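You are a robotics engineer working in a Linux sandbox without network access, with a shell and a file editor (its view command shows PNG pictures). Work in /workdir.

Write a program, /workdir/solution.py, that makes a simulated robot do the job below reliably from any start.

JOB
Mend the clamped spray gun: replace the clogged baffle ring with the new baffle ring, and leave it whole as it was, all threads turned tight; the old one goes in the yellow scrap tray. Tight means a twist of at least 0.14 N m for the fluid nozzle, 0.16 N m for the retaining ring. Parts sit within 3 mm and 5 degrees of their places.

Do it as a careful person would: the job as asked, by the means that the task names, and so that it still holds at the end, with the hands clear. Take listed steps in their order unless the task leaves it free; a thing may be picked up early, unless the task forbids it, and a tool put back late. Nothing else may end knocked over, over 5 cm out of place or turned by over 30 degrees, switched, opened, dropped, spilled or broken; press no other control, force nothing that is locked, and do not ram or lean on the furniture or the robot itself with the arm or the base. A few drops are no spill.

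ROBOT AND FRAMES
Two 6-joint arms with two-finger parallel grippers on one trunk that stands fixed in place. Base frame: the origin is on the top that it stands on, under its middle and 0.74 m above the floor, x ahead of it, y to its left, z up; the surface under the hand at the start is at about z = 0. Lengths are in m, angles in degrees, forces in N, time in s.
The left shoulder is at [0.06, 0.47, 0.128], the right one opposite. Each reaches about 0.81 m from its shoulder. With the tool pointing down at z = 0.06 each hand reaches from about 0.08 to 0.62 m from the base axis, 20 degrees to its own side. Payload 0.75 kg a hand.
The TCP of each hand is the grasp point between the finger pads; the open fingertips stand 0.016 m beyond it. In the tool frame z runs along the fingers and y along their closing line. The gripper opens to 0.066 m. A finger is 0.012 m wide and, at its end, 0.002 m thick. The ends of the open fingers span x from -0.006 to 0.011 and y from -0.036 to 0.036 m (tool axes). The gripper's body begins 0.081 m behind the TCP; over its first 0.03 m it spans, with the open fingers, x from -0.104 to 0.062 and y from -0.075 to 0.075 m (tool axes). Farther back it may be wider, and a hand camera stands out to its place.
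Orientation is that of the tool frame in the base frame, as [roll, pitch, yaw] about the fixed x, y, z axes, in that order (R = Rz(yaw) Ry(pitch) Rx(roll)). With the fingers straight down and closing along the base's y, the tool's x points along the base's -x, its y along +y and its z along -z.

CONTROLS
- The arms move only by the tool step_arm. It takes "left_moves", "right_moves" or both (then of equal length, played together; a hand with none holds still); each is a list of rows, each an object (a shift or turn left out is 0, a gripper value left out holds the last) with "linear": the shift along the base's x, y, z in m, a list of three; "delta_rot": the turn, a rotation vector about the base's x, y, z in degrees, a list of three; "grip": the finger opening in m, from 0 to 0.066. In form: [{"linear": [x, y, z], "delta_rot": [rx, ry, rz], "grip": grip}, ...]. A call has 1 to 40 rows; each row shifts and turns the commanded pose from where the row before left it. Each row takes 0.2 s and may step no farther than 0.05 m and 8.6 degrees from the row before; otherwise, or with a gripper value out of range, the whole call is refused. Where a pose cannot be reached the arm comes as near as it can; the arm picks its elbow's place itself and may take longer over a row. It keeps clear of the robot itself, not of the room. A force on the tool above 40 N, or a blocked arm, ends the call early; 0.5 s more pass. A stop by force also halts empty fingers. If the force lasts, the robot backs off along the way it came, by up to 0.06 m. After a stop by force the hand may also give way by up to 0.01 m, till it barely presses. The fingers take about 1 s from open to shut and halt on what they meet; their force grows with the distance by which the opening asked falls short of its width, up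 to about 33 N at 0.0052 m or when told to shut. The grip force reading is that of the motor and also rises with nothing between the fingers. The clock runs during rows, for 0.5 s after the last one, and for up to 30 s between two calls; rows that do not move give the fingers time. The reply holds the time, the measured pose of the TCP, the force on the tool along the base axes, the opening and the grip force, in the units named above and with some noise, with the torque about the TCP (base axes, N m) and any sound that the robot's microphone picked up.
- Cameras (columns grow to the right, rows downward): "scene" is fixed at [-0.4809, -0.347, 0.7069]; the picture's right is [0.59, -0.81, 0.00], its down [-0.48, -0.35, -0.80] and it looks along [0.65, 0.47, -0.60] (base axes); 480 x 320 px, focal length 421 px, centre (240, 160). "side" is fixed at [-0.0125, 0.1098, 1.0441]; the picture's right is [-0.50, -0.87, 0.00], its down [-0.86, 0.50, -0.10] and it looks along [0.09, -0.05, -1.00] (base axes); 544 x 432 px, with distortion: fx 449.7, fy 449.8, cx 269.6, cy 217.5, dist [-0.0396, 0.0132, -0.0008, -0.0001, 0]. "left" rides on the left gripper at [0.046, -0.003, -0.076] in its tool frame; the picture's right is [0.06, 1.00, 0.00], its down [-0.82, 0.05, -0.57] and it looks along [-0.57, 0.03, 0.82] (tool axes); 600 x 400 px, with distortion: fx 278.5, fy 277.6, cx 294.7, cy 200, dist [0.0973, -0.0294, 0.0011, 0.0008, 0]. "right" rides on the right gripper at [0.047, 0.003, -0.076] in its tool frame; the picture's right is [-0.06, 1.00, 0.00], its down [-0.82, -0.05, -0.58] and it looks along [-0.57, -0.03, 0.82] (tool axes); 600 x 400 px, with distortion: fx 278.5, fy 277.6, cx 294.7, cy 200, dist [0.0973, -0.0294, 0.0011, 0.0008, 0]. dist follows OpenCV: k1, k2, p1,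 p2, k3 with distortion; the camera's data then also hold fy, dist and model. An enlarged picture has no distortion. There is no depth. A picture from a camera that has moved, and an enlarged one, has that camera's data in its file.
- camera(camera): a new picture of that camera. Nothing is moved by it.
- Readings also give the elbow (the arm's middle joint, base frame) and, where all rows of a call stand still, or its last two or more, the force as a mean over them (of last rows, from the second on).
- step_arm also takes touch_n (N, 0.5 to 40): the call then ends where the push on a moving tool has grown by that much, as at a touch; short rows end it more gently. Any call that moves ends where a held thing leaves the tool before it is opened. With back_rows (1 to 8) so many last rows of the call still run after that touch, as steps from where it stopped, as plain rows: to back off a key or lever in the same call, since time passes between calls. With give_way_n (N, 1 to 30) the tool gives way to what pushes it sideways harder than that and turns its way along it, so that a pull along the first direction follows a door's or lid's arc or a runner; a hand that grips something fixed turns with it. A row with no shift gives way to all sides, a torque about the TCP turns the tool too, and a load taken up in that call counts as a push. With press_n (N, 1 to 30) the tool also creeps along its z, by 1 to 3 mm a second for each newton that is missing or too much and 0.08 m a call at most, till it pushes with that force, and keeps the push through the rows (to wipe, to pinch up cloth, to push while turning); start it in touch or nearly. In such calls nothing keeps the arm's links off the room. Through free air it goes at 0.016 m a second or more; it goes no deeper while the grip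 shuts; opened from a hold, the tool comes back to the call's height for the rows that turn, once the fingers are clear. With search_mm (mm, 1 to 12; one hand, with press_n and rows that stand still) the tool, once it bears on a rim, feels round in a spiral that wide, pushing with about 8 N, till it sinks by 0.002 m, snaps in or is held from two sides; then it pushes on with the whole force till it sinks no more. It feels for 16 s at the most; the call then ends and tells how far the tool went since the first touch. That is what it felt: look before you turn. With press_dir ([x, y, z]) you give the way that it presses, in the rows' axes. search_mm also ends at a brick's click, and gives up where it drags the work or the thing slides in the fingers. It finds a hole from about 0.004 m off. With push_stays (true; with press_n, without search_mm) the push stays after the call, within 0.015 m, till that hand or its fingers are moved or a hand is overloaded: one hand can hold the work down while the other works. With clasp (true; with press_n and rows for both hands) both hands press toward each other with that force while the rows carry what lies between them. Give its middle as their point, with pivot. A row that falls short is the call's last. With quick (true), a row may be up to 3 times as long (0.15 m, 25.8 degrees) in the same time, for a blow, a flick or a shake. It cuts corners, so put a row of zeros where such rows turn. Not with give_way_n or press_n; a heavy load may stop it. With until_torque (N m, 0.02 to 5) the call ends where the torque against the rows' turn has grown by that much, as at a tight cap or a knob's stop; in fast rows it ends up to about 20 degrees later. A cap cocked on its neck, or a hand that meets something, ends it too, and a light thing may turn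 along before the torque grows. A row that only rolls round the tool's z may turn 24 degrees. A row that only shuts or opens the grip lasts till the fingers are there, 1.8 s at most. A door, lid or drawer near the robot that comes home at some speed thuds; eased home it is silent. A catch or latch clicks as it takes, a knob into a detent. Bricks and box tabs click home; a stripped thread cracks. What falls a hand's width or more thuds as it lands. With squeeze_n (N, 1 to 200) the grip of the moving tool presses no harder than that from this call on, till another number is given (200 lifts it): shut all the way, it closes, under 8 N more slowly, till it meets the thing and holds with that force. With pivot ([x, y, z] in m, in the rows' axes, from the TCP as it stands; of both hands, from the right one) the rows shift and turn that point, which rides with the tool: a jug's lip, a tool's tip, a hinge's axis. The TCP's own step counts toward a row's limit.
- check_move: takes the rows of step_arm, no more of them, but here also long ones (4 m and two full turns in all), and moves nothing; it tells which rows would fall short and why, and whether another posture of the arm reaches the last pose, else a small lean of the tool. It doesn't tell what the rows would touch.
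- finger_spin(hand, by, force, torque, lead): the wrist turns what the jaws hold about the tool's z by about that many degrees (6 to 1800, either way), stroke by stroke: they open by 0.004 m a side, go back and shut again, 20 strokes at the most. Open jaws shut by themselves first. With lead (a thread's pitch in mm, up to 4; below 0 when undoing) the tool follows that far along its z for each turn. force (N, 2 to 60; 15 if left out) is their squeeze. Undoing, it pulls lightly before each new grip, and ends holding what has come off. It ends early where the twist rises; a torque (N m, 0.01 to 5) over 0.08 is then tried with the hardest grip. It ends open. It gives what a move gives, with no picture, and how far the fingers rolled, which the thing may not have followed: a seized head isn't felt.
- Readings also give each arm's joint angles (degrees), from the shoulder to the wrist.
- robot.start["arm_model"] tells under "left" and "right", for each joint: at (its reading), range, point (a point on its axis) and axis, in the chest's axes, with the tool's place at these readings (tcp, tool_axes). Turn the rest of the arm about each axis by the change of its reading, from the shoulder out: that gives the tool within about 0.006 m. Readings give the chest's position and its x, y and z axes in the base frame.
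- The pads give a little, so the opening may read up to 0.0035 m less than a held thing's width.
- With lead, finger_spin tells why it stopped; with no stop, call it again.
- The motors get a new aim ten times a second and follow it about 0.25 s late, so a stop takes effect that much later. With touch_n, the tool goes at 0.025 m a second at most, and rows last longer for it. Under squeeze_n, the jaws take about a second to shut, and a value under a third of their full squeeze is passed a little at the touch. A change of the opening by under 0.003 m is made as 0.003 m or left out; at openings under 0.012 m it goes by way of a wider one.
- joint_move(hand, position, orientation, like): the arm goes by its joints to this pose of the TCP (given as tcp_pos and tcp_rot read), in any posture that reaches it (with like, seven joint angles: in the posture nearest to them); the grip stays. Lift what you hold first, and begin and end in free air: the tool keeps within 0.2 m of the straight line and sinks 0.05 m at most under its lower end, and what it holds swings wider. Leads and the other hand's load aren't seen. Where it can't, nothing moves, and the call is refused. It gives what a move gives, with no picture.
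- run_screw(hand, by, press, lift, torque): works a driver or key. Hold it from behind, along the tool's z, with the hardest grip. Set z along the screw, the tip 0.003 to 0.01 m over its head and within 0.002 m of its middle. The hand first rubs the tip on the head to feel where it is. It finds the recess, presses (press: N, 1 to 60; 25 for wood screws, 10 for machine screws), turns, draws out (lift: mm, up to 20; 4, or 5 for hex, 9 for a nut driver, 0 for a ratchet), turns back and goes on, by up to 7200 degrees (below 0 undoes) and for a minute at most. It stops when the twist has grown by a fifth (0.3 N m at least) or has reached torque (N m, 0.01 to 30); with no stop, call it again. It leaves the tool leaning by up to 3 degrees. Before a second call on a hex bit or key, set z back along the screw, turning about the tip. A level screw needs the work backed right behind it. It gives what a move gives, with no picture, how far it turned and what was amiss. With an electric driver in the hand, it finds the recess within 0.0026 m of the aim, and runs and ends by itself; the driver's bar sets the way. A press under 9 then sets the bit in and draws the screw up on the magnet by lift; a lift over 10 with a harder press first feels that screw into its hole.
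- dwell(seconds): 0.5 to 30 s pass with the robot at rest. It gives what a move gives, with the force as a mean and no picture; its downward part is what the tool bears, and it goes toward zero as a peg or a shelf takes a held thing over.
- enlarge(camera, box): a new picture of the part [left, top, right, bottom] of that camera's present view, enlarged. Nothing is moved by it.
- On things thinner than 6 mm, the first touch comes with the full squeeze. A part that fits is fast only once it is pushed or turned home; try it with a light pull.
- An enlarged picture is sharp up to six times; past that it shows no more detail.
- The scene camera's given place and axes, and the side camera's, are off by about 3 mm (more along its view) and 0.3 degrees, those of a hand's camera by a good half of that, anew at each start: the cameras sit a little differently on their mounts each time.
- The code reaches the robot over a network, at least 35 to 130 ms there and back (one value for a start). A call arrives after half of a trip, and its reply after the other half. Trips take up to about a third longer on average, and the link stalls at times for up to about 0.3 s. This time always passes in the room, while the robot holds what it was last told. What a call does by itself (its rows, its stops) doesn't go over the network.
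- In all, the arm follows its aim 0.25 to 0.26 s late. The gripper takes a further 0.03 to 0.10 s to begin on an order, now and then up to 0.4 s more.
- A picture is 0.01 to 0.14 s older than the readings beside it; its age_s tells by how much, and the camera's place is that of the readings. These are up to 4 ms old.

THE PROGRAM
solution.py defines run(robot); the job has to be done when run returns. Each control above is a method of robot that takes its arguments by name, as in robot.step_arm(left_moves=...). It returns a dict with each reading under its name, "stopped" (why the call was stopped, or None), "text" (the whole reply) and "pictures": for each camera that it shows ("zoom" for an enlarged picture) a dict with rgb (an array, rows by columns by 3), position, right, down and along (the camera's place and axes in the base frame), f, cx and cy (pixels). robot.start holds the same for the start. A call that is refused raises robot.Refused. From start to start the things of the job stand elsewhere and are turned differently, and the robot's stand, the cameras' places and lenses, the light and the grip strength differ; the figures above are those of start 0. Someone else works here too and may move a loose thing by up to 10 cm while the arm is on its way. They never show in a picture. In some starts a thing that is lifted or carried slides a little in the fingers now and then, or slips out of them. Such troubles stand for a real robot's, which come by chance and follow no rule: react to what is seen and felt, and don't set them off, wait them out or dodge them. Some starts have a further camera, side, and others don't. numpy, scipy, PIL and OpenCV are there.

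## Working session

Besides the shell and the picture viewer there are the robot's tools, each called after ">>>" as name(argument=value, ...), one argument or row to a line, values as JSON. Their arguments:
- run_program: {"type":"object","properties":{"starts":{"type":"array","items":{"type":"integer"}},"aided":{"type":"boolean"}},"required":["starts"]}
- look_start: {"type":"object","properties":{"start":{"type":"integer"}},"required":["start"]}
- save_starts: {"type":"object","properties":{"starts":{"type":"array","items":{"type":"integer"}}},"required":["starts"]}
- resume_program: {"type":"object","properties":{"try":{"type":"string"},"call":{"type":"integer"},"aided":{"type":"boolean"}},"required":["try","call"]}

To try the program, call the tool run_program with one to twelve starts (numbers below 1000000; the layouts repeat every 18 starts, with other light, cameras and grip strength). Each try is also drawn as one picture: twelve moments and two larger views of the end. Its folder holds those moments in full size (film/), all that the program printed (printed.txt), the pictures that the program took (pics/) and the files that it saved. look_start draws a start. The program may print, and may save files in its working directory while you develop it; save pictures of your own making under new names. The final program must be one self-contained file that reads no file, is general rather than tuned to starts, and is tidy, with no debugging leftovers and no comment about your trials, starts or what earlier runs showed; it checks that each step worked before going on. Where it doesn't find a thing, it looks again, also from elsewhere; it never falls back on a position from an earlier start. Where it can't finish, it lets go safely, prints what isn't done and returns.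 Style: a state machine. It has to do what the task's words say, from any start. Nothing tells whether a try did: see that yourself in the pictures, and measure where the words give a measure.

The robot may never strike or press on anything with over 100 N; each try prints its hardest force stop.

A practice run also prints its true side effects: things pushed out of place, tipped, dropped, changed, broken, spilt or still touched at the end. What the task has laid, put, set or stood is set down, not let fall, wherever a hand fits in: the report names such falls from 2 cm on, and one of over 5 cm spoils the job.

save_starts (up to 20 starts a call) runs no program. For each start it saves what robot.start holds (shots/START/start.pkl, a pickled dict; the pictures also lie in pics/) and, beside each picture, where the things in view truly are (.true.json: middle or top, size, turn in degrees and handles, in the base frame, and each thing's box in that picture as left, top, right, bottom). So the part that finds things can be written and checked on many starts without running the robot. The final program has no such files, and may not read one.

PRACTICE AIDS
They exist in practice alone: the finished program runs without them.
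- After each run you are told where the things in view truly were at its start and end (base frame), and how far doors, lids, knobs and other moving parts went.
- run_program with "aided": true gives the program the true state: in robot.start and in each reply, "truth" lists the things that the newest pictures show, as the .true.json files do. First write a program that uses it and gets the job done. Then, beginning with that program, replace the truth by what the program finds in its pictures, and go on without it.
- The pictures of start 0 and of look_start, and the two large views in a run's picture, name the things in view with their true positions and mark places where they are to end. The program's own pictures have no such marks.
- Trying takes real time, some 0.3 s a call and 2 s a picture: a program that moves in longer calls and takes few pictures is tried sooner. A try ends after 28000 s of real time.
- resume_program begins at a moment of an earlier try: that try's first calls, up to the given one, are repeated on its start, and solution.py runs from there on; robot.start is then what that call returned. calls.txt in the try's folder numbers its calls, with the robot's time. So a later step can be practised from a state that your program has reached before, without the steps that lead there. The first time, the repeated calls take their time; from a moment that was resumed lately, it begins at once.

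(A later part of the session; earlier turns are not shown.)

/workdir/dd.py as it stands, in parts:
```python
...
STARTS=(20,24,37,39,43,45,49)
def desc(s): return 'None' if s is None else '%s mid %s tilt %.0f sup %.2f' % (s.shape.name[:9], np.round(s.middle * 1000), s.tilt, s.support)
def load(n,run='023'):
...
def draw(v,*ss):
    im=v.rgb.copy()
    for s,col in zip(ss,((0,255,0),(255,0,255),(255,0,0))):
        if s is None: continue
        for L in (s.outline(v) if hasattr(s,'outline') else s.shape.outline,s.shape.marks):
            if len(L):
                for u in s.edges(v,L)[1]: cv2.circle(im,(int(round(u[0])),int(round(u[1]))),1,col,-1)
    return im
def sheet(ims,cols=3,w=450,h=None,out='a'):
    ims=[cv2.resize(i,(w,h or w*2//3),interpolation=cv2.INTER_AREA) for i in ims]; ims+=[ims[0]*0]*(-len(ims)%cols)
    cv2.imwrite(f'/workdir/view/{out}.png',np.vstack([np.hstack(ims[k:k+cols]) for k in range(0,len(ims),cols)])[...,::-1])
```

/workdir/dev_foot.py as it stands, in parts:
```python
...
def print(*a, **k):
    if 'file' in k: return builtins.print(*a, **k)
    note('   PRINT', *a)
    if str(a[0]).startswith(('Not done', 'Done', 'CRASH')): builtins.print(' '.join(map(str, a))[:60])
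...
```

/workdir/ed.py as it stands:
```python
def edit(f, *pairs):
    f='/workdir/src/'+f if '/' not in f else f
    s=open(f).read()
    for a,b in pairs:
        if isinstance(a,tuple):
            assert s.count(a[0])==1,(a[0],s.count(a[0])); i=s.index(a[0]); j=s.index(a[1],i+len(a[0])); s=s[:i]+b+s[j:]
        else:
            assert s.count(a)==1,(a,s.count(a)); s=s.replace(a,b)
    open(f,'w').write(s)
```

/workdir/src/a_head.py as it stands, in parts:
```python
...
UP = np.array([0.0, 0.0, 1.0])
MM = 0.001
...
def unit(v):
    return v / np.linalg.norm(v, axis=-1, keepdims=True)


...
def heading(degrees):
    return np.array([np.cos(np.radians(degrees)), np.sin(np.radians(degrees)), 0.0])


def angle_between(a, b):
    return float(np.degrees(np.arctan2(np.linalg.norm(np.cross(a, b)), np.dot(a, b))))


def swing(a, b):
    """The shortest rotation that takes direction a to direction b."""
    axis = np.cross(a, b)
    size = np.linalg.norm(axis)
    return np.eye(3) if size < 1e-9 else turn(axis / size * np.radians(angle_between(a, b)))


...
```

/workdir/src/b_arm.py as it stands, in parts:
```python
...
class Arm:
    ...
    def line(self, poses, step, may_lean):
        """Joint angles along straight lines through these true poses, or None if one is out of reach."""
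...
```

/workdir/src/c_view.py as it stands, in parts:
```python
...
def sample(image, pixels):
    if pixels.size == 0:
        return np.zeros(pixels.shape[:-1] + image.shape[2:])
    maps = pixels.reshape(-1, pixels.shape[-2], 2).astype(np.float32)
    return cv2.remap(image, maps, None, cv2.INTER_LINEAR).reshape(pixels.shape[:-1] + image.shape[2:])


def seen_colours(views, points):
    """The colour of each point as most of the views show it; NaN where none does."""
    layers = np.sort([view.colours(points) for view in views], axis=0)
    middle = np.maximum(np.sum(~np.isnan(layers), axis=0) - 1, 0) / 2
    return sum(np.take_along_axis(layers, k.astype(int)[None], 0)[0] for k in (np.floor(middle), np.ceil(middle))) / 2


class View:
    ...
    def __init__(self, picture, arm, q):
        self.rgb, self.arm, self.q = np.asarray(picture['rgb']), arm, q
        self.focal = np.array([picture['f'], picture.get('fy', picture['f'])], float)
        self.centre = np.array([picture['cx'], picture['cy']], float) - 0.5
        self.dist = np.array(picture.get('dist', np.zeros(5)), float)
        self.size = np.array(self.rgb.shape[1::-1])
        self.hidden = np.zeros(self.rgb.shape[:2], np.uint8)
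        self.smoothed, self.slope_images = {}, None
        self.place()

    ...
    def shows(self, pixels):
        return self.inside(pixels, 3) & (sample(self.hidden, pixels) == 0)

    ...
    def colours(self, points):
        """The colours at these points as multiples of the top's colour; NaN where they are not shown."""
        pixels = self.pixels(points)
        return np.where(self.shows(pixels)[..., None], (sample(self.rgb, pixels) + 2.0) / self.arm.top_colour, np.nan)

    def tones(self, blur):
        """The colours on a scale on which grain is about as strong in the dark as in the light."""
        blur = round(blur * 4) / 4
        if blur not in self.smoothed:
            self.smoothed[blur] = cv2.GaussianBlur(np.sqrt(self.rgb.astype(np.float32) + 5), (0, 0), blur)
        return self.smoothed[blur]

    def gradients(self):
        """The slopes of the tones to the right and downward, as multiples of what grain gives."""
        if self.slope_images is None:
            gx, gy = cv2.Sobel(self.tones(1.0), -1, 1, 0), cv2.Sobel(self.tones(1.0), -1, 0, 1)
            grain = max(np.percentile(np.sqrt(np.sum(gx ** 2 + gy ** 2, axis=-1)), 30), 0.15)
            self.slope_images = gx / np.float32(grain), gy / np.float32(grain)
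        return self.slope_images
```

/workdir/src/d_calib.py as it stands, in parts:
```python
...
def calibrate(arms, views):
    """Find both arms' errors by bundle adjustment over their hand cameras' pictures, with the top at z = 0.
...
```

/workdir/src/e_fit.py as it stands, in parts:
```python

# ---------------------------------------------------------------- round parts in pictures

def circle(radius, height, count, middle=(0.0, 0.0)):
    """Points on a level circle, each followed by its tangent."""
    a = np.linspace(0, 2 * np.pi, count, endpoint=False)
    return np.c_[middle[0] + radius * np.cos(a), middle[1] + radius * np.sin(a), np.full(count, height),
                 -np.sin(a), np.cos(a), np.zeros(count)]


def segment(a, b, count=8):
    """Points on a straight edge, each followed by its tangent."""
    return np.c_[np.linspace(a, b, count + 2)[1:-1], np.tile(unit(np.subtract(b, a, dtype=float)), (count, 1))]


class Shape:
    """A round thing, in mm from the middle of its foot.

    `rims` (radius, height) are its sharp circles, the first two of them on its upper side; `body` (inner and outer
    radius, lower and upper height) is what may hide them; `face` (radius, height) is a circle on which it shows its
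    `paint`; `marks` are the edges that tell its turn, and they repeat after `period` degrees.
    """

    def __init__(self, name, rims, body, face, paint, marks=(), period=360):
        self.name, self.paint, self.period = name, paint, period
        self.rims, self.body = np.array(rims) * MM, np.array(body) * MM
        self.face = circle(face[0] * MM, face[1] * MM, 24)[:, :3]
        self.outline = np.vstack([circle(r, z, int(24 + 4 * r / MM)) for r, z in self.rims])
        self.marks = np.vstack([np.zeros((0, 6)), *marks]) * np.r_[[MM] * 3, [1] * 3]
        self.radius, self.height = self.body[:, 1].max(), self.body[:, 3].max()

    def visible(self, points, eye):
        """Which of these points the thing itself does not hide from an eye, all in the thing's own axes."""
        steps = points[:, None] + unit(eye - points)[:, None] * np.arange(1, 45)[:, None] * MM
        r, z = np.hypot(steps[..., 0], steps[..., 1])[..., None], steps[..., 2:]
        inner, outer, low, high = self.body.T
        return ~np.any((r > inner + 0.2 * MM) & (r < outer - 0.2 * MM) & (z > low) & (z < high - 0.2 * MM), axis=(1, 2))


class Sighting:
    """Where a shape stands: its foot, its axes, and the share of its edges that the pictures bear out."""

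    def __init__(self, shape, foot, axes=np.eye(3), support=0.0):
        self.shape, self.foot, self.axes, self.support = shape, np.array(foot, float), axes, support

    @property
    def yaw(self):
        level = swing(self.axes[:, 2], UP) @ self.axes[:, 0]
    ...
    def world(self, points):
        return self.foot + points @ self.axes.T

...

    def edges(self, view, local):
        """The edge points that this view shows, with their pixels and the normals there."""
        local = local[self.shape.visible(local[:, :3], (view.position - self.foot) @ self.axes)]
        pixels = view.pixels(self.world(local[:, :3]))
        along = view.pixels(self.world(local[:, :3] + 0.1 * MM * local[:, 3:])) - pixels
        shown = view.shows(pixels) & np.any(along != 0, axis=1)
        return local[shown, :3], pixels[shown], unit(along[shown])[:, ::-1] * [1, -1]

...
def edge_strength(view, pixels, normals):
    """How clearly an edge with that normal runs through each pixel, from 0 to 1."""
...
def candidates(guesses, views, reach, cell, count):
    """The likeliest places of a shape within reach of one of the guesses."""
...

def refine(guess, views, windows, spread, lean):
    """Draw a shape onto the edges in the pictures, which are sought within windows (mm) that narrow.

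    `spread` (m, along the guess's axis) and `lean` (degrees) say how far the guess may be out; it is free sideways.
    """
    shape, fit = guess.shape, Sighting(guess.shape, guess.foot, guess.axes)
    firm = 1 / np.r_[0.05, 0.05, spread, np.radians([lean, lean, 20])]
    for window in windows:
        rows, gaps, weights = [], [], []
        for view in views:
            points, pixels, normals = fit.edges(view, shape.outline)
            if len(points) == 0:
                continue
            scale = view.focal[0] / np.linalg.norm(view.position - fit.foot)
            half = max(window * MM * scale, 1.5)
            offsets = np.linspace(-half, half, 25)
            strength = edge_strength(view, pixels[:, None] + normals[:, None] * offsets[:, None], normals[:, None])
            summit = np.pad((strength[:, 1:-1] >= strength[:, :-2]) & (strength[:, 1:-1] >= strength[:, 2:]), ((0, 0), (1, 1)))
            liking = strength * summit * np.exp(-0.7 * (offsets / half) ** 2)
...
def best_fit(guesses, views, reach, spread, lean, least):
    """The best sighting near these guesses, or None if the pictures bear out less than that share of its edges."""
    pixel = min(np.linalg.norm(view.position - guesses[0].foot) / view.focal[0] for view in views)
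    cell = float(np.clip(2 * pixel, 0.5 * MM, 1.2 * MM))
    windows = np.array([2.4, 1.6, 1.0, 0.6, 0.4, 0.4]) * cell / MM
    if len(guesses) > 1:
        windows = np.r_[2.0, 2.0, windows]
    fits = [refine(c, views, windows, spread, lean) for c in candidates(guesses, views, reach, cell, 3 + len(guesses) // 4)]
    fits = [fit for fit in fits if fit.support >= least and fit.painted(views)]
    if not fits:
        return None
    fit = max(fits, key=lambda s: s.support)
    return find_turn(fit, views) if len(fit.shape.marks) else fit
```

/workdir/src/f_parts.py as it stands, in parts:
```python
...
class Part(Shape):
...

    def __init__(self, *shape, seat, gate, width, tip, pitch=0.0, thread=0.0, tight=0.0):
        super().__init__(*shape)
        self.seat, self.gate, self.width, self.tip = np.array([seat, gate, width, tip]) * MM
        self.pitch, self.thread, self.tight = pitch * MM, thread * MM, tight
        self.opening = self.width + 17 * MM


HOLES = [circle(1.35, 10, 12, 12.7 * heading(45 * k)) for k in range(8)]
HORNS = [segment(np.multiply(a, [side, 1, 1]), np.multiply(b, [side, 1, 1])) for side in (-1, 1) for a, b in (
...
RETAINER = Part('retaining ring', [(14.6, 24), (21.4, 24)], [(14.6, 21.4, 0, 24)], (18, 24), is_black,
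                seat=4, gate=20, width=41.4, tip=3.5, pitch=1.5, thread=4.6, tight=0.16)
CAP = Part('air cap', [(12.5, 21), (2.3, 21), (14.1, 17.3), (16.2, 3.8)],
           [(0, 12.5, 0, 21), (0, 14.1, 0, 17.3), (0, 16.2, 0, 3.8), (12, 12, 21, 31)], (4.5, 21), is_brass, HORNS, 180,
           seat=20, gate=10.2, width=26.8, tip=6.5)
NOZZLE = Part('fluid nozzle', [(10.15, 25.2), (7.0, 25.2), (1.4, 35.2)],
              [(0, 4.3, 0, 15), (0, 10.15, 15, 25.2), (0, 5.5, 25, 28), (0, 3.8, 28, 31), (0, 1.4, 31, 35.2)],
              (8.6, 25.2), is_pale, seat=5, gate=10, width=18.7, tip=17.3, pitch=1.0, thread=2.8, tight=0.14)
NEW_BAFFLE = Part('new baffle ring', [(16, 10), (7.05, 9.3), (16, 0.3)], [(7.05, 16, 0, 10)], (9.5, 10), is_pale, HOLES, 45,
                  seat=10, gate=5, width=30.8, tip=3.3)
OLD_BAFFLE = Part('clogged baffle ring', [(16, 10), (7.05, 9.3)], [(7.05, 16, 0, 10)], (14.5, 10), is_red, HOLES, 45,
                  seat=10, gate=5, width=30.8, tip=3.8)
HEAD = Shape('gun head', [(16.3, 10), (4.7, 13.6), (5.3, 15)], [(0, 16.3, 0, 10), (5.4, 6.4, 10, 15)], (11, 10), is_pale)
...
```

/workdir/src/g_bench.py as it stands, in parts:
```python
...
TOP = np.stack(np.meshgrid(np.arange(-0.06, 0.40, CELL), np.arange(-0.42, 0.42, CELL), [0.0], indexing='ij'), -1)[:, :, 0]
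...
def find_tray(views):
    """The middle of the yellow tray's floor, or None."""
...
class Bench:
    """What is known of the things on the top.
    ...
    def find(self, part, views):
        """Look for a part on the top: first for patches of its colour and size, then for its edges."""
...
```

View /workdir/view/a.png

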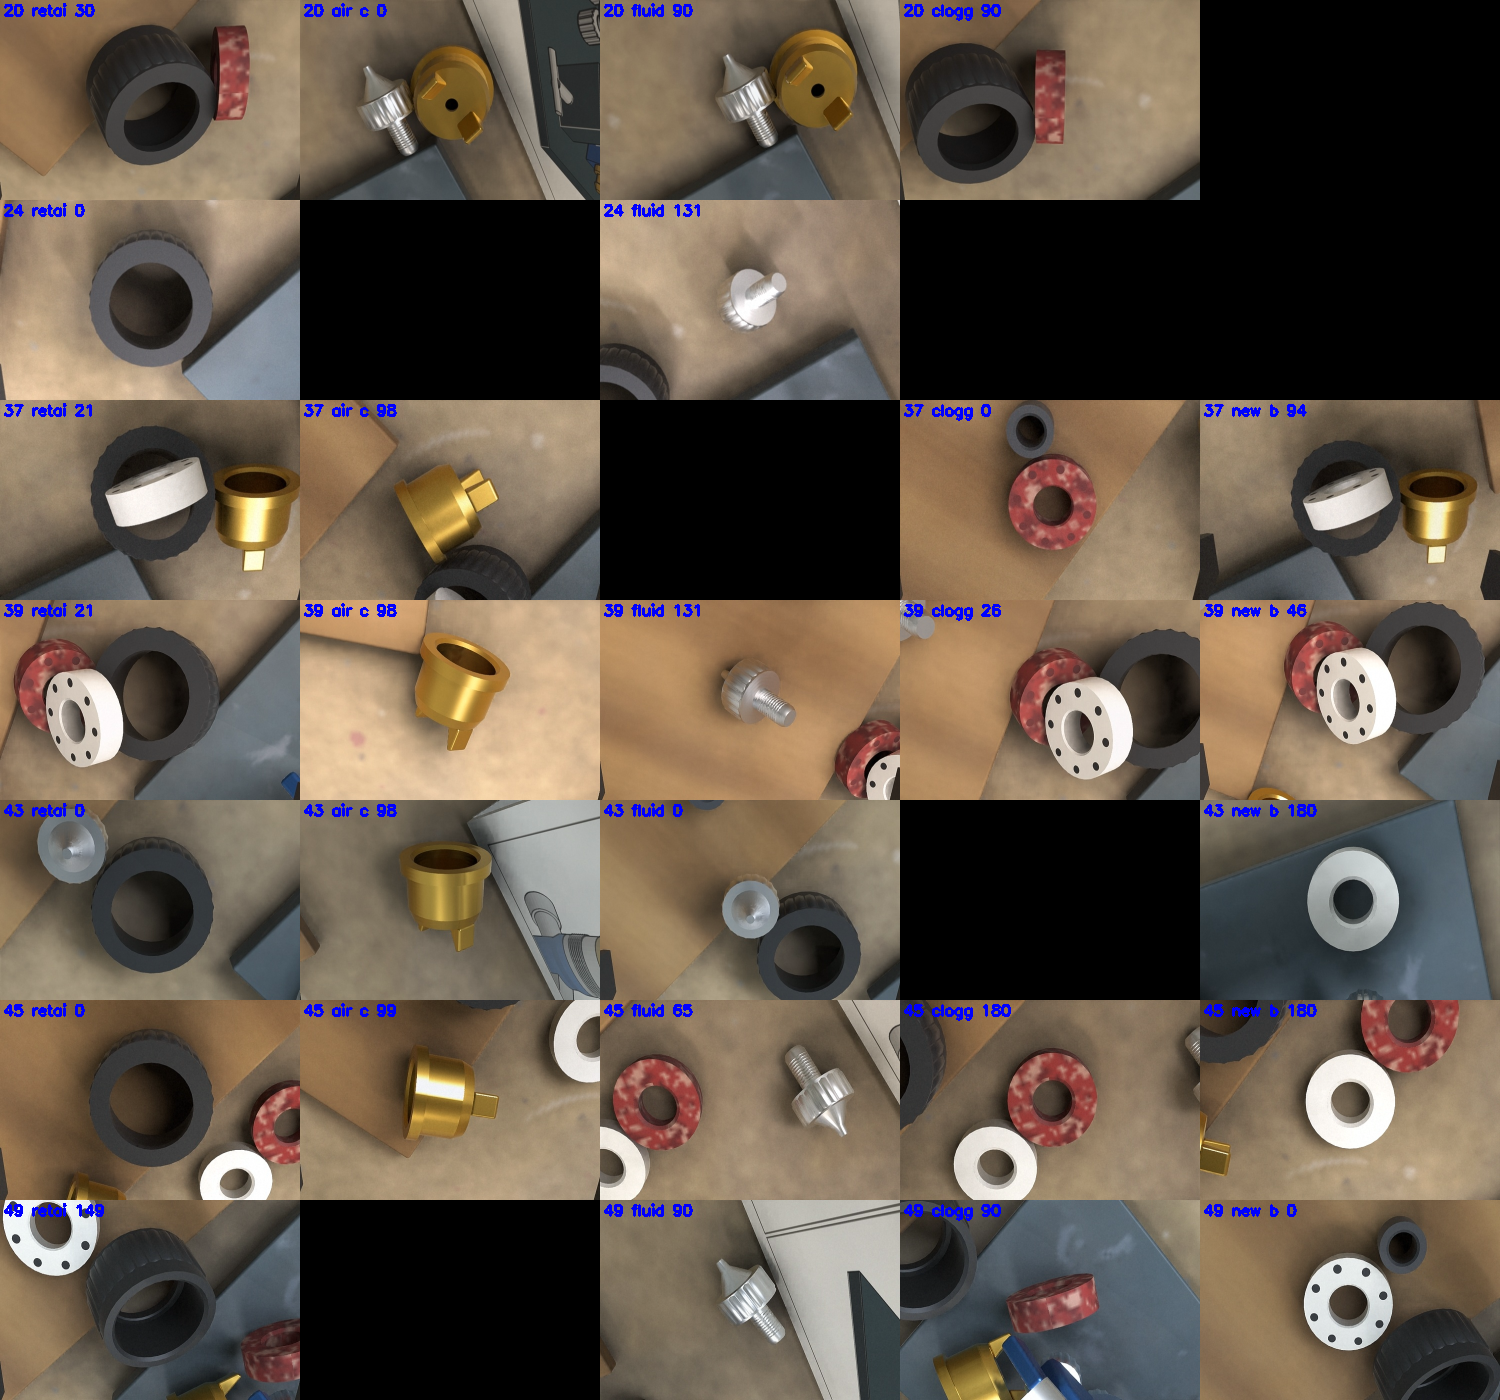

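```bash
cd /workdir; ls shots | head -30 | tr '\n' ' '; cat shots/0/pics/*scene*.true.json | python3 -c "
import json,sys
d=json.load(sys.stdin)
for t in (d if isinstance(d,list) else d.get('things',d)): print({k:v for k,v in t.items() if k not in('box',)})
" | cut -c1-220; cat > t25.py <<'E'
from dd import *
a,b,D=load(24)
print(b.nose, D['off'], len(b.tall))
ims=[v.rgb for v in D['round']]+[v.rgb for v in D['parts'][2]['views']][:2]
sheet(ims,2,600)
E
python3 t25.py
```

```text
0 1 10 11 12 13 14 15 16 17 2 3 4 5 6 7 8 9 {'name': 'new baffle ring', 'centre': [0.111, 0.226, 0.017], 'size': [0.032, 0.032, 0.01], 'yaw': -48.0, 'tilt': 0, 'foot_top_z': [0.012, 0.022]}
{'name': 'air cap', 'centre': [0.179, 0.04, 0.155], 'size': [0.032, 0.032, 0.031], 'yaw': -90.0, 'tilt': 0, 'foot_top_z': [0.14, 0.171]}
{'name': 'retaining ring', 'centre': [0.179, 0.04, 0.136], 'size': [0.043, 0.043, 0.024], 'yaw': -90.0, 'tilt': 0, 'foot_top_z': [0.124, 0.148]}
{'name': 'scrap', 'top': [0.135, -0.203, 0.004], 'size': [0.114, 0.144], 'yaw': -83.0}
{'name': 'spray gun leaflet', 'centre': [0.397, 0.097, 0.133], 'size': [0.42, 0.193, 0.265], 'yaw': -104.0, 'tilt': 0, 'foot_top_z': [0.0, 0.265]}
{'name': 'clamped spray gun', 'centre': [0.179, 0.01, 0.068], 'size': [0.2, 0.11, 0.135], 'yaw': -90.0, 'tilt': 0, 'foot_top_z': [0.0, 0.135]}
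{'name': 'gun parts board', 'centre': [0.143, 0.277, 0.014], 'size': [0.15, 0.17, 0.028], 'yaw': -84.0, 'tilt': 0, 'foot_top_z': [0.0, 0.028]}
{'name': 'yellow scrap tray', 'centre': [0.135, -0.203, 0.015], 'size': [0.12, 0.15, 0.03], 'yaw': -83.0, 'tilt': 0, 'foot_top_z': [0.0, 0.03]}
[0.18 0.04 0.12] [-0. -0.  0.] 784
```

View /workdir/view/a.png

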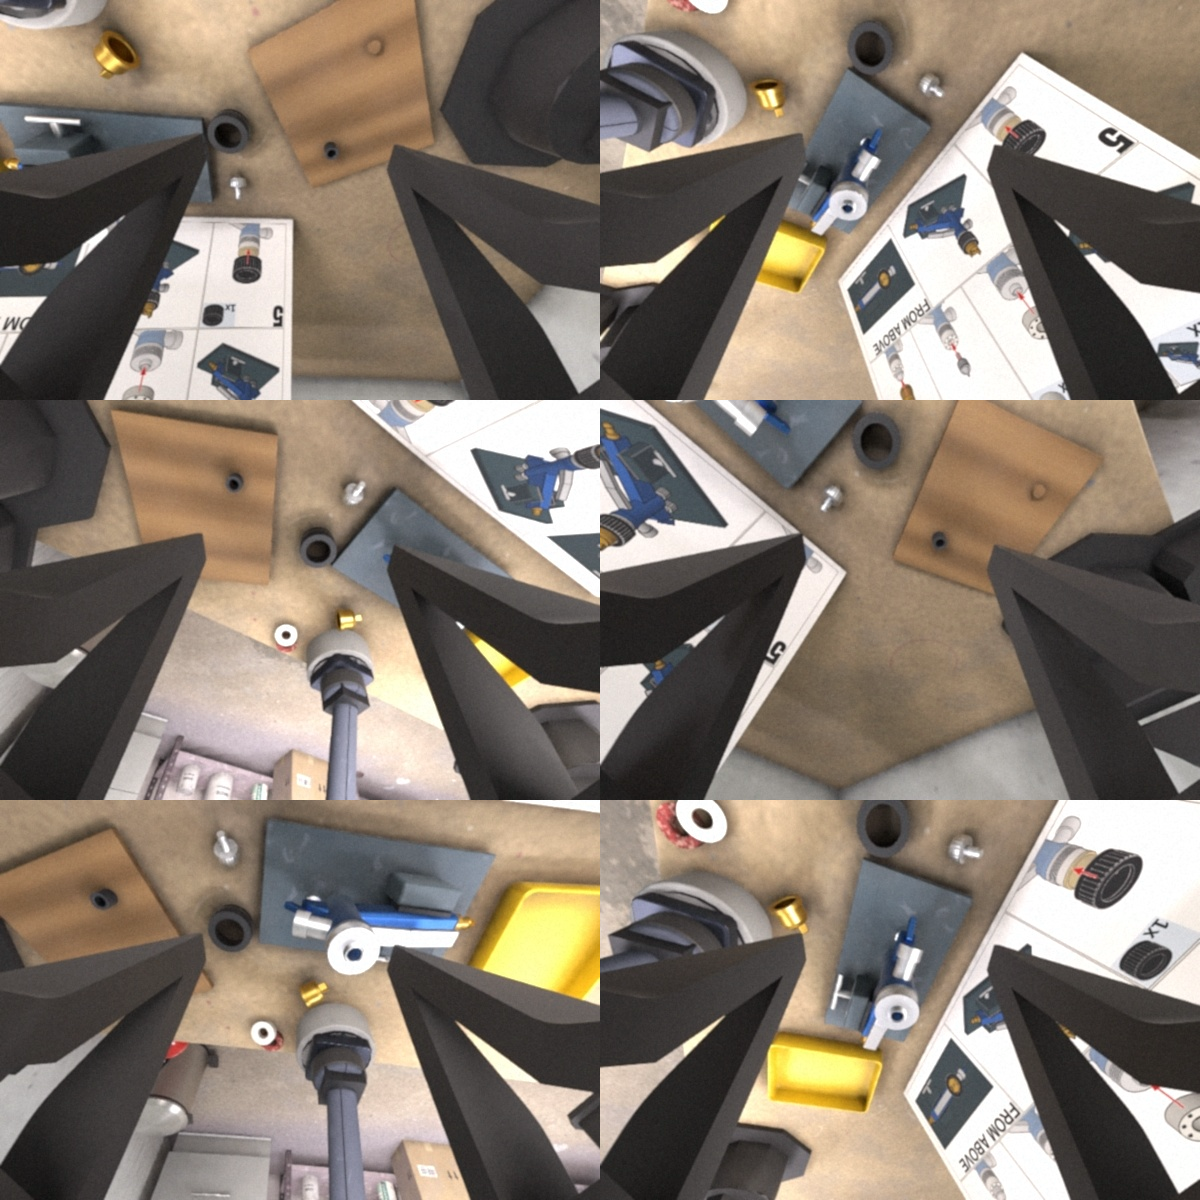

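```bash
cd /workdir; cat surv.py | head -40; python3 - <<'E'
from dd import *
from PIL import Image
P=[]
for n in STARTS:
    a,b,D=load(n); t=b.tall-b.nose*[1,1,0]; P.append(t[(abs(t[:,0])<0.07)&(abs(t[:,1]+0.03)<0.13)])
P=np.vstack(P)*1000
im=np.full((400,1200,3),255,np.uint8)
for x,y,z in P:
    cv2.circle(im,(int(400+y*2),int(390-z*2)),1,(0,0,0),-1); cv2.circle(im,(int(1000+y*2),int(200+x*2)),1,(int(z*1.4),0,255-int(z*1.4)),-1)
for k in range(-150,101,50):
    cv2.line(im,(400+2*k,0),(400+2*k,400),(200,200,200)); cv2.line(im,(1000+2*k,0),(1000+2*k,400),(200,200,200))
for k in range(0,200,50): cv2.line(im,(0,390-2*k),(600,390-2*k),(200,200,200)); cv2.line(im,(650,100+2*k),(1200,100+2*k),(200,200,200))
sc=cv2.imread('shots/0/pics/000_scene.png') if os.path.exists('shots/0/pics/000_scene.png') else cv2.imread('start0/pics/000_scene.png')
im[:, :100]=255
cv2.imwrite('view/a.png',np.vstack([im,cv2.resize(sc[60:220,120:420],(1200,640),interpolation=cv2.INTER_CUBIC)]))
E
```

```text
from xp import *
import glob
def load(i, cal=True):
    f=sorted(glob.glob(f'/workdir/runs/01[56]_start{i}/survey.pkl'))[-1]
    start,out=pickle.load(open(f,'rb')); rb=Fake(start); arms={n:Arm(rb,n) for n in ('left','right')}
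    views=[View(dict(arms[o['arm']].lens,rgb=cv2.imdecode(o['rgb'],1)),arms[o['arm']],o['q']) for o in out]
    for a in arms.values():
        vs=[v for v in views if v.arm is a]; a.fingers=fixed_pixels(vs)
        for v in vs: v.hidden=a.fingers
    c=f'/workdir/cache/cal{i}.pkl'
    if not os.path.exists(c):
        t=time.time(); cloud=calibrate(list(arms.values()),views); print(i,'cal %.1fs'%(time.time()-t),len(cloud))
        pickle.dump((cloud,[a.errors for a in arms.values()]),open(c,'wb'))
    cloud,E=pickle.load(open(c,'rb'))
    for a,e in zip(arms.values(),E): a.errors=e
    for v in views: v.place()
    return arms['left'],arms['right'],views,cloud,{t['name']:t for t in start['truth']}
if __name__=='__main__':
    os.makedirs('/workdir/cache',exist_ok=True)
    for i in map(int,sys.argv[1:]): load(i)
```

View /workdir/view/a.png

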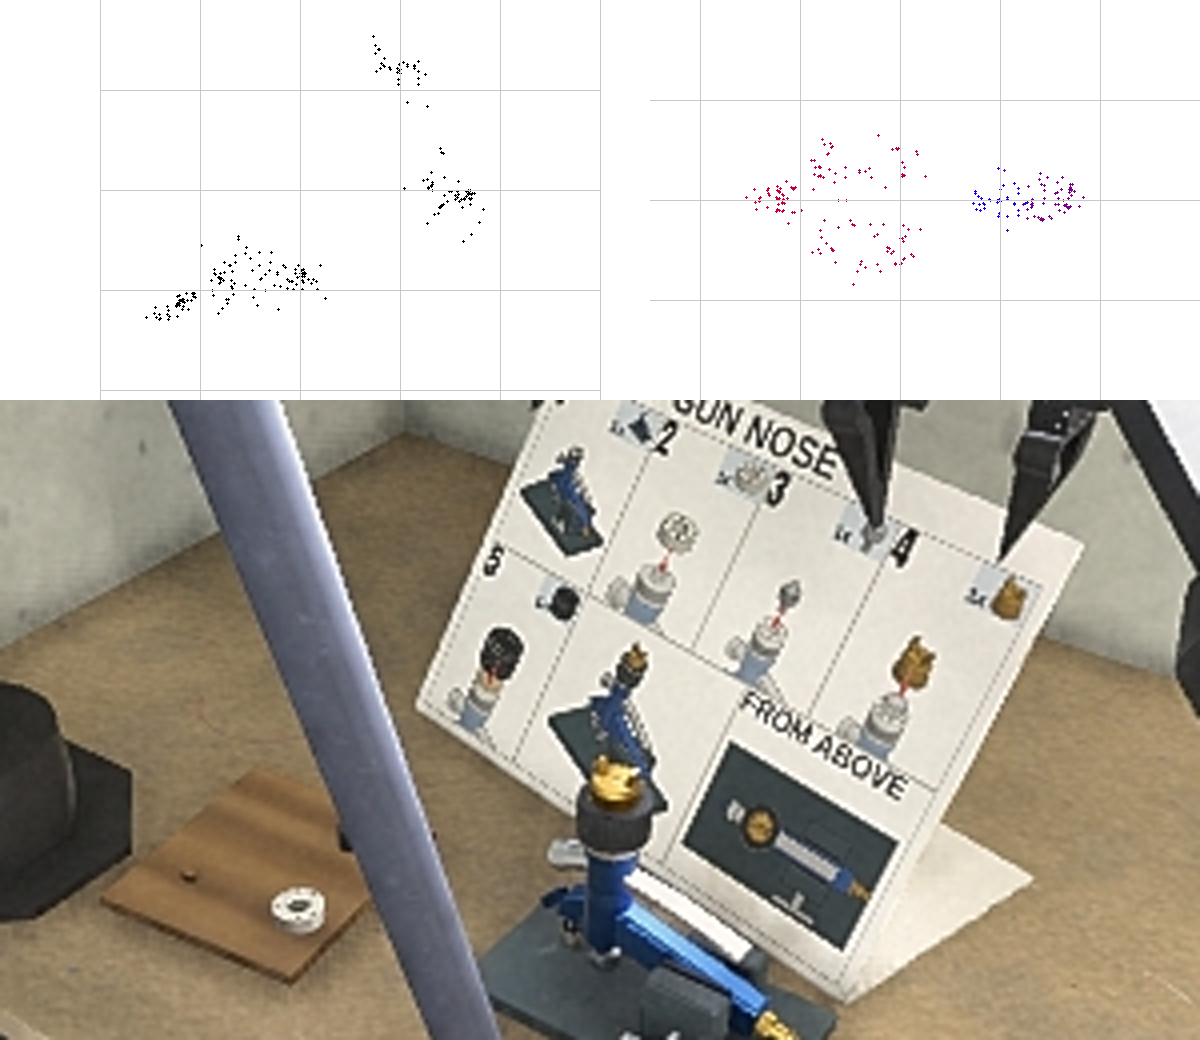

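```bash
cd /workdir; ls runs/022_start24; cat runs/022_start24/printed.txt | tail -5; tail -4 runs/022_start24/notes.txt | cut -c1-200; tail -3 runs/022_start24/calls.txt | cut -c1-200; nproc; free -g | head -2; ls -la --time-style=full-iso runs/022_start24 runs/022_start23 | awk '{print $7,$9}' | head -30
```

```text
calls.txt
film
film.png
notes.txt
pics
printed.txt
solution.py
SURVEY t 0 call 0 pic 0 retaining ring/laid aside p [256.8 134.4 322.8] yaw -0
   fit  retaining ring [178.2  35.7 123.7] tilt 0.1 yaw 0.0 sup 0.48 views 16 pic 25 TRUE [179.  40.] z 124 tilt 0 yaw -90.0
   fit  parts board [147.3 249.1  11.8] tilt 0.0 yaw 27.1 sup 0.55 views 16 pic 25 
53 66.7 s step_arm
54 66.8 s camera
55 72.5 s step_arm
2
               total        used        free      shared  buff/cache   available
Mem:               3           0           3           0           0           3
 
 
22:42:21.081532210 .
22:47:58.281544535 ..
00:00:00.000000000 calls.txt
22:42:21.029532209 film
00:00:00.000000000 film.png
22:41:44.690064947 keep.pkl
22:41:44.686579847 notes.txt
22:41:41.112792760 pics
22:41:44.686579847 printed.txt
22:18:34.963320221 solution.py
 
 
 
22:21:57.369487485 .
22:47:58.281544535 ..
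00:00:00.000000000 calls.txt
22:21:57.357487484 film
00:00:00.000000000 film.png
22:21:44.425487012 notes.txt
22:21:18.706118512 pics
22:19:17.887098843 printed.txt
22:19:17.349061935 solution.py
```

```bash
cd /workdir; dmesg 2>/dev/null | grep -i -E "oom|killed" | tail -3; cat /sys/fs/cgroup/memory.events 2>/dev/null; cat /sys/fs/cgroup/memory.peak /sys/fs/cgroup/memory.max 2>/dev/null; cat > t26.py <<'E'
from surv import *
import resource
def mem(t): print(t, resource.getrusage(0).ru_maxrss//1024,'MB', '%.1f'%time.process_time())
mem('import'); L,R,views,cloud,T=load(6); mem('load')
cloud=calibrate([L,R],views); mem('calib')
lv=[v for v in views if v.arm is L]; rv=[v for v in views if v.arm is R]
for a,vs in ((L,lv),(R,rv)): a.top_colour=a.top_colour*np.nanmedian(seen_colours(vs,TOP[::3,::3]),axis=(0,1))
b=Bench(lv,cloud); mem('bench'); find_tray(rv); mem('tray'); b.find(NEW_BAFFLE,lv); mem('find')
E
python3 t26.py
```

```text
import 83 MB 0.5
load 218 MB 0.9
calib 299 MB 17.0
bench 468 MB 20.9
tray 468 MB 21.0
find 489 MB 23.3
```

```bash
cd /workdir; cp -r src src_v1; cat > e1.py <<'E'
from ed import edit
edit('c_view.py',
("""        blur = round(blur * 4) / 4
        if blur not in self.smoothed:
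            self.smoothed[blur] = cv2.GaussianBlur(np.sqrt(self.rgb.astype(np.float32) + 5), (0, 0), blur)
        return self.smoothed[blur]
""","""        return cv2.GaussianBlur(cv2.LUT(self.rgb, np.sqrt(np.arange(256, dtype=np.float32) + 5)), (0, 0), blur)
"""),
("        self.smoothed, self.slope_images = {}, None\n","        self.slope_images = None\n"),
("gx, gy = cv2.Sobel(self.tones(1.0), -1, 1, 0), cv2.Sobel(self.tones(1.0), -1, 0, 1)","gx, gy = (cv2.Sobel(self.tones(1.0), -1, *order) for order in ((1, 0), (0, 1)))"),
("(sample(self.rgb, pixels) + 2.0) / self.arm.top_colour, np.nan)","(sample(self.rgb, pixels) + 2.0) / self.arm.top_colour, np.nan).astype(np.float32)"),
)
edit('e_fit.py',
(("class Shape:","    def visible"),'''class Shape:
    """A round thing, in mm from the middle of its foot.

    `rims` (radius, height) are the sharp circles by which it is known from above, the first two of them on its upper
    side, and `profile` has all its corners from foot to top; `body` (inner and outer radius, lower and upper height) is
    what may hide them; `face` (radius, height) is a circle on which it shows its `paint`; `marks` are the edges that
    tell its turn, and they repeat after `period` degrees.
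    """

    def __init__(self, name, rims, body, face, paint, marks=(), period=360, profile=()):
        self.name, self.paint, self.period = name, paint, period
        self.rims, self.body, self.profile = np.array(rims) * MM, np.array(body) * MM, np.array(profile) * MM
        self.face = circle(face[0] * MM, face[1] * MM, 24)[:, :3]
        self.from_above = np.vstack([circle(r, z, int(24 + 4 * r / MM)) for r, z in self.rims])
        self.marks = np.vstack([np.zeros((0, 6)), *marks]) * np.r_[[MM] * 3, [1] * 3]
        self.radius, self.height = self.body[:, 1].max(), self.body[:, 3].max()

    def from_any_side(self, eye):
        """Points on all its circles and on its walls' outlines as an eye sees them, about a millimetre apart."""
        edges = [circle(r, z, int(6 + 5 * r / MM)) for r, z in self.profile]
        for (r0, z0), (r1, z1) in zip(self.profile, self.profile[1:]):
            graze = (r0 + (r1 - r0) * (eye[2] - z0) / (z1 - z0)) / np.hypot(*eye[:2]) if z1 > z0 else 1.0
            for side in (-1, 1) * int(abs(graze) < 1):
                outward = heading(np.degrees(np.arctan2(eye[1], eye[0]) + side * np.arccos(graze)))
                edges.append(segment(r0 * outward + z0 * UP, r1 * outward + z1 * UP, int(1.5 * (z1 - z0) / MM)))
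        return np.vstack(edges)

    def depth(self, axis):
        """How far its lowest point is under its middle while its axis points that way."""
        return np.max(self.profile @ [np.hypot(*axis[:2]), -axis[2]]) + self.height / 2 * axis[2]

'''),
("""    def edges(self, view, local):
        \"\"\"The edge points that this view shows, with their pixels and the normals there.\"\"\"
        local = local[self.shape.visible(local[:, :3], (view.position - self.foot) @ self.axes)]
""","""    def side_on(self, views):
        \"\"\"Whether more than its upper rims is needed to know it in these views.\"\"\"
        return self.tilt > LYING or all(angle_between(view.position - self.foot, self.axes[:, 2]) > 62 for view in views)

    def outline(self, view, whole):
        return self.shape.from_any_side((view.position - self.foot) @ self.axes) if whole else self.shape.from_above

    def edges(self, view, local):
        \"\"\"The edge points that this view shows, with their pixels and the normals there.\"\"\"
        local = local[self.shape.visible(local[:, :3], (view.position - self.foot) @ self.axes)]
"""),
("""def refine(guess, views, windows, spread, lean):""",'''def directions(count):
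    """That many directions, spread evenly over all."""
    heights = np.linspace(1, -1, count)
    return np.array([np.sqrt(1 - z * z) * heading(137.508 * k) + z * UP for k, z in enumerate(heights)])


def tumbled(guess, views, reach, lean, count):
    """The likeliest poses of a shape that may lean by that much from a guess, by the edges near its whole outline."""
    shape, cell = guess.shape, 1.5 * MM
    steps = np.arange(-reach, reach + cell / 2, cell)
    shifts = np.stack(np.meshgrid(steps, steps, steps), -1).reshape(-1, 3)
    poses = [guess.axes @ swing(UP, axis) for axis in directions(300) if angle_between(axis, UP) <= lean]
    poses = [Sighting(shape, guess.middle - shape.height / 2 * axes[:, 2], axes) for axes in poses]
    total, shown = np.zeros((len(poses), len(shifts)), np.float32), np.full((len(poses), 1), 20.0)
    for view in views:
        middle, scale = view.pixels(guess.middle), view.focal[0] / np.linalg.norm(view.position - guess.middle)
        size = max(round(cell * scale), 1)
        moves, move = np.unique(np.round((view.pixels(guess.middle + shifts) - middle) / size).astype(int), axis=0, return_inverse=True)
        half = size * (np.abs(moves).max() + int(2 * (shape.radius + shape.height) * scale / size))
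        grid = middle + np.mgrid[-half:half + 1, -half:half + 1].T
        maps = np.array([cv2.GaussianBlur(cv2.dilate(edge_strength(view, grid, heading(15 * k)[:2]) * view.shows(grid), np.ones((size | 1,) * 2)),
                                          (0, 0), 0.5 * size) for k in range(12)])
        for k, pose in enumerate(poses):
            _, pixels, normals = pose.edges(view, pose.outline(view, True)[::2])
            x, y = np.round(pixels - middle + half + size * moves[:, None]).astype(int).clip(0, 2 * half).T
            kind = np.round(np.degrees(np.arctan2(normals[:, 1], normals[:, 0])) / 15).astype(int) % 12
            total[k] += maps[kind[:, None], y, x].sum(0)[move.ravel()]
            shown[k] += len(pixels)
    score, found = total / shown - 0.5 * np.linalg.norm(shifts, axis=1), []
    for k in np.argsort(-score.max(1)):
        if len(found) < count and all(angle_between(poses[k].axes[:, 2], other.axes[:, 2]) > min(lean, 25) for other in found):
            found.append(Sighting(shape, poses[k].foot + shifts[score[k].argmax()], poses[k].axes, score[k].max()))
    return found


def refine(guess, views, windows, spread, lean, whole):'''),
("points, pixels, normals = fit.edges(view, shape.outline)","points, pixels, normals = fit.edges(view, fit.outline(view, whole))"),
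("    shape, fit = guess.shape, Sighting(guess.shape, guess.foot, guess.axes)\n","    fit = Sighting(guess.shape, guess.foot, guess.axes)\n"),
("""    if len(guesses) > 1:
        windows = np.r_[2.0, 2.0, windows]
    fits = [refine(c, views, windows, spread, lean) for c in candidates(guesses, views, reach, cell, 3 + len(guesses) // 4)]
""","""    whole = lean > LYING or guesses[0].side_on(views)
    if whole or len(guesses) > 1:
        windows = np.r_[2.0, 2.0, windows]
    if whole:
        starts = tumbled(guesses[0], views, reach, max(lean, 20), 2 + int(lean / 30))
    else:
        starts = candidates(guesses, views, reach, cell, 3 + len(guesses) // 4)
    fits = [refine(start, views, windows, spread, min(lean, 15), whole) for start in starts]
"""),
("def circle(radius","LYING = 35              # the tilt from which on a part no longer counts as standing\n\n\ndef circle(radius"),
("# ---------------------------------------------------------------- round parts in pictures\n","# ---------------------------------------------------------------- round parts in pictures\n"),
)
edit('f_parts.py',
("def __init__(self, *shape, seat, gate, width, tip, pitch=0.0, thread=0.0, tight=0.0):\n        super().__init__(*shape)","def __init__(self, *shape, profile, seat, gate, width, tip, pitch=0.0, thread=0.0, tight=0.0):\n        super().__init__(*shape, profile=profile)"),
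("                seat=4, gate=20,","                profile=[(17.5, 0), (21.4, 0), (21.4, 24), (14.6, 24)],\n                seat=4, gate=20,"),
("           seat=20, gate=10.2,","           profile=[(11.5, 0), (16.2, 0), (16.2, 3.8), (14.1, 3.8), (14.1, 17.3), (12.5, 21), (2.3, 21)],\n           seat=20, gate=10.2,"),
("(8.6, 25.2), is_pale, seat=5,","(8.6, 25.2), is_pale,\n              profile=[(4.3, 0), (4.3, 15), (10.15, 15), (10.15, 25.2), (7, 25.2), (1.4, 33), (1.4, 35.2)],\n              seat=5,"),
("                  seat=10, gate=5, width=30.8, tip=3.3)","                  profile=BAFFLE_PROFILE, seat=10, gate=5, width=30.8, tip=3.3)"),
("                  seat=10, gate=5, width=30.8, tip=3.8)","                  profile=BAFFLE_PROFILE, seat=10, gate=5, width=30.8, tip=3.8)"),
("HOLES = [","BAFFLE_PROFILE = [(7.05, 0), (16, 0), (16, 10), (7.05, 10)]\nHOLES = ["),
)
E
python3 e1.py; sed -i 's/s.outline(v) if hasattr(s,.outline.) else s.shape.outline/s.outline(v,True)/' dd.py
cat > t27.py <<'E'
from dd import *
ims=[]
for n,i in ((20,2),(45,2),(24,2),(39,1),(43,1),(45,1),(49,0),(20,0),(43,4),(39,4),(20,3),(37,1)):
    a,b,D=load(n); p=D['parts'][i]; sh=p['shape']; t=time.time()
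    g=Sighting(sh,p['c']-sh.height/2*UP); f=best_fit([g],p['close'],0.006,0.01,180,0.0)
    print(n,desc(f),'true',np.round(p['c']*1000),p['truth']['tilt'],'%.1fs'%(time.time()-t))
    ims.append(draw(p['close'][0],f)[50:350,100:500])
sheet(ims,4,400,300)
E
python3 t27.py
```

```text
20 fluid noz mid [233. 125.  10.] tilt 90 sup 0.49 true [233. 125.  10.] 90 4.5s
45 fluid noz mid [197. 113.  16.] tilt 49 sup 0.12 true [191. 119.  10.] 65 4.3s
24 fluid noz mid [203. 140.  12.] tilt 131 sup 0.43 true [205. 139.  13.] 131 4.5s
39 air cap mid [  2. 143.  10.] tilt 96 sup 0.45 true [  3. 143.  14.] 98 2.6s
43 air cap mid [230. 176.  13.] tilt 99 sup 0.49 true [233. 176.  14.] 98 4.9s
45 air cap mid [ 79. 164.  25.] tilt 100 sup 0.53 true [ 81. 165.  26.] 99 5.2s
49 retaining mid [121. 129.  23.] tilt 30 sup 0.37 true [122. 129.  23.] 149 4.2s
20 retaining mid [129. 185.  20.] tilt 30 sup 0.84 true [129. 185.  21.] 30 4.2s
43 new baffl mid [136.  70.  18.] tilt 0 sup 0.88 true [136.  70.  19.] 180 1.0s
39 new baffl mid [ 85. 150.  28.] tilt 46 sup 0.71 true [ 84. 150.  28.] 46 2.0s
20 clogged b mid [155. 171.  15.] tilt 88 sup 0.63 true [155. 171.  16.] 90 2.0s
37 air cap mid [ 91. 158.  15.] tilt 96 sup 0.38 true [ 91. 159.  14.] 98 5.1s
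```

View /workdir/view/a.png

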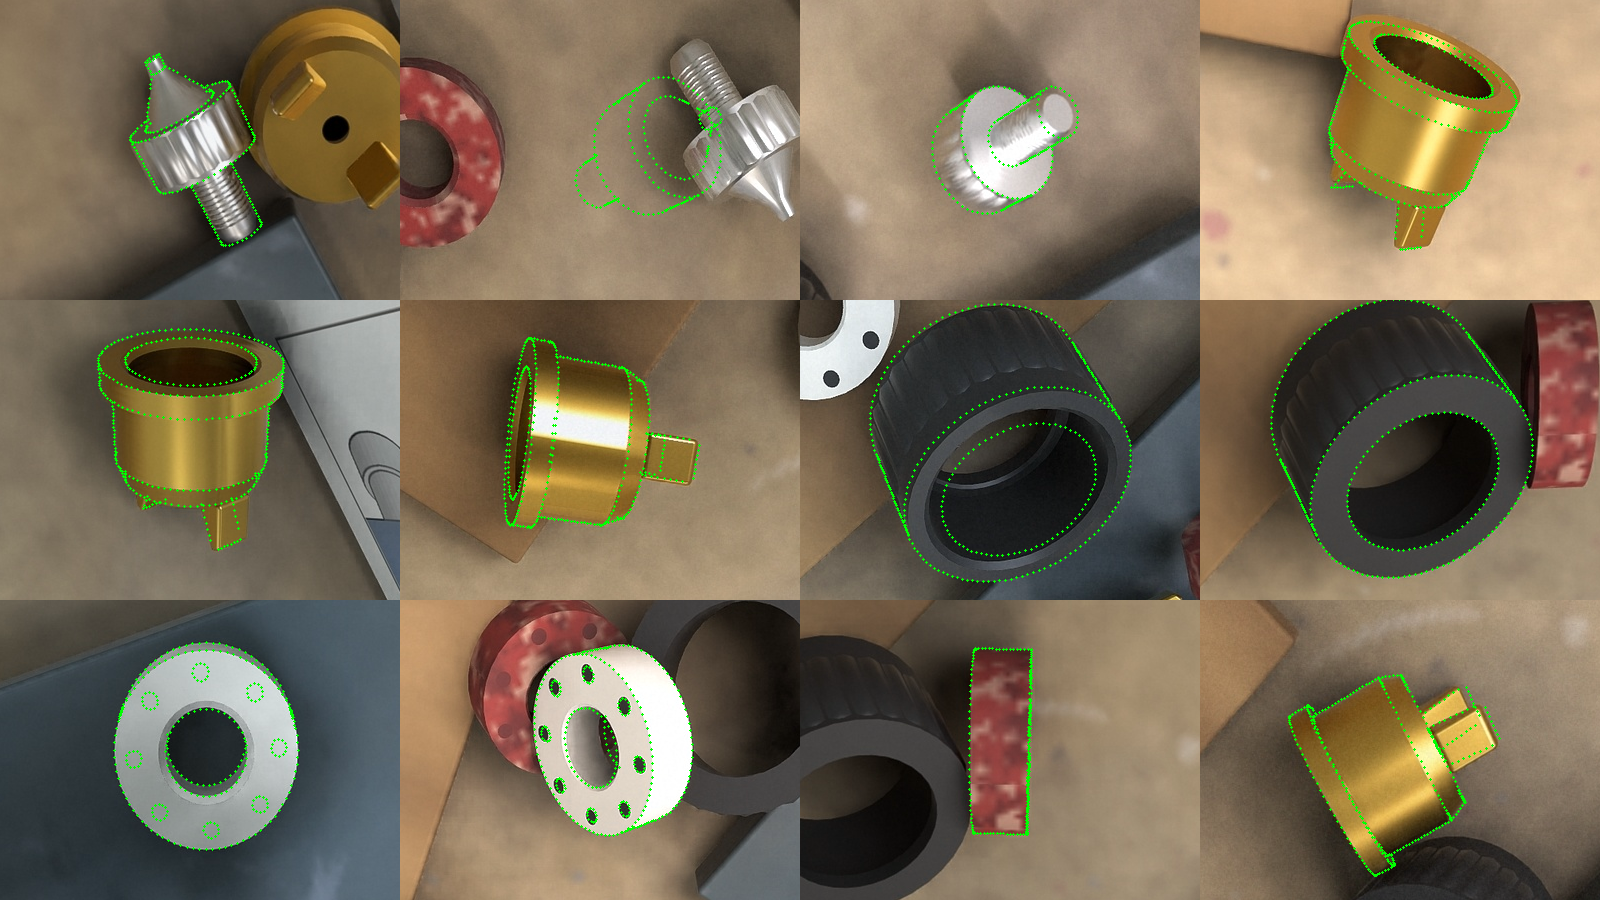

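```bash
cd /workdir; cat > t28.py <<'E'
from dd import *
ims=[]
def warp(v,o,ex,ey,lo,hi,s=11):
    X,Y=np.meshgrid(np.arange(lo[0],hi[0],1/s),np.arange(hi[1],lo[1],-1/s)); im=sample(v.rgb,v.pixels(o+MM*(X[...,None]*ex+Y[...,None]*ey))).copy()
    im=(255*(im/255.)**0.6).astype(np.uint8)
    for k in range(-25,45,5):
        for j in range(-25,45,5): cv2.drawMarker(im,(int((k-lo[0])*s),int((hi[1]-j)*s)),(255,0,0) if k and j else (0,0,255),cv2.MARKER_CROSS,5)
    return im
for n,i in ((49,2),(45,1),(49,0)):
    a,b,D=load(n); p=D['parts'][i]; sh=p['shape']
    g=Sighting(sh,p['c']-sh.height/2*UP); f=best_fit([g],p['close'],0.009,0.01,180,0.0); print(desc(f))
    v=min(p['close'],key=lambda v:abs(unit(v.position-f.middle)@f.axes[:,2])); ax=f.axes[:,2]
    if i: ims.append(warp(v,f.foot,unit(np.cross(ax,v.position-f.foot)),ax,(-23,-5),(23,41)))
    else: ims.append(warp(p['close'][0],f.world(0.024*UP),f.axes[:,0],f.axes[:,1],(-23,-23),(23,23)))
sheet(ims,3,506,506)
E
python3 t28.py
```

```text
fluid noz mid [244. 124.   6.] tilt 90 sup 0.44
air cap mid [ 79. 164.  25.] tilt 100 sup 0.53
retaining mid [121. 129.  23.] tilt 30 sup 0.37
```

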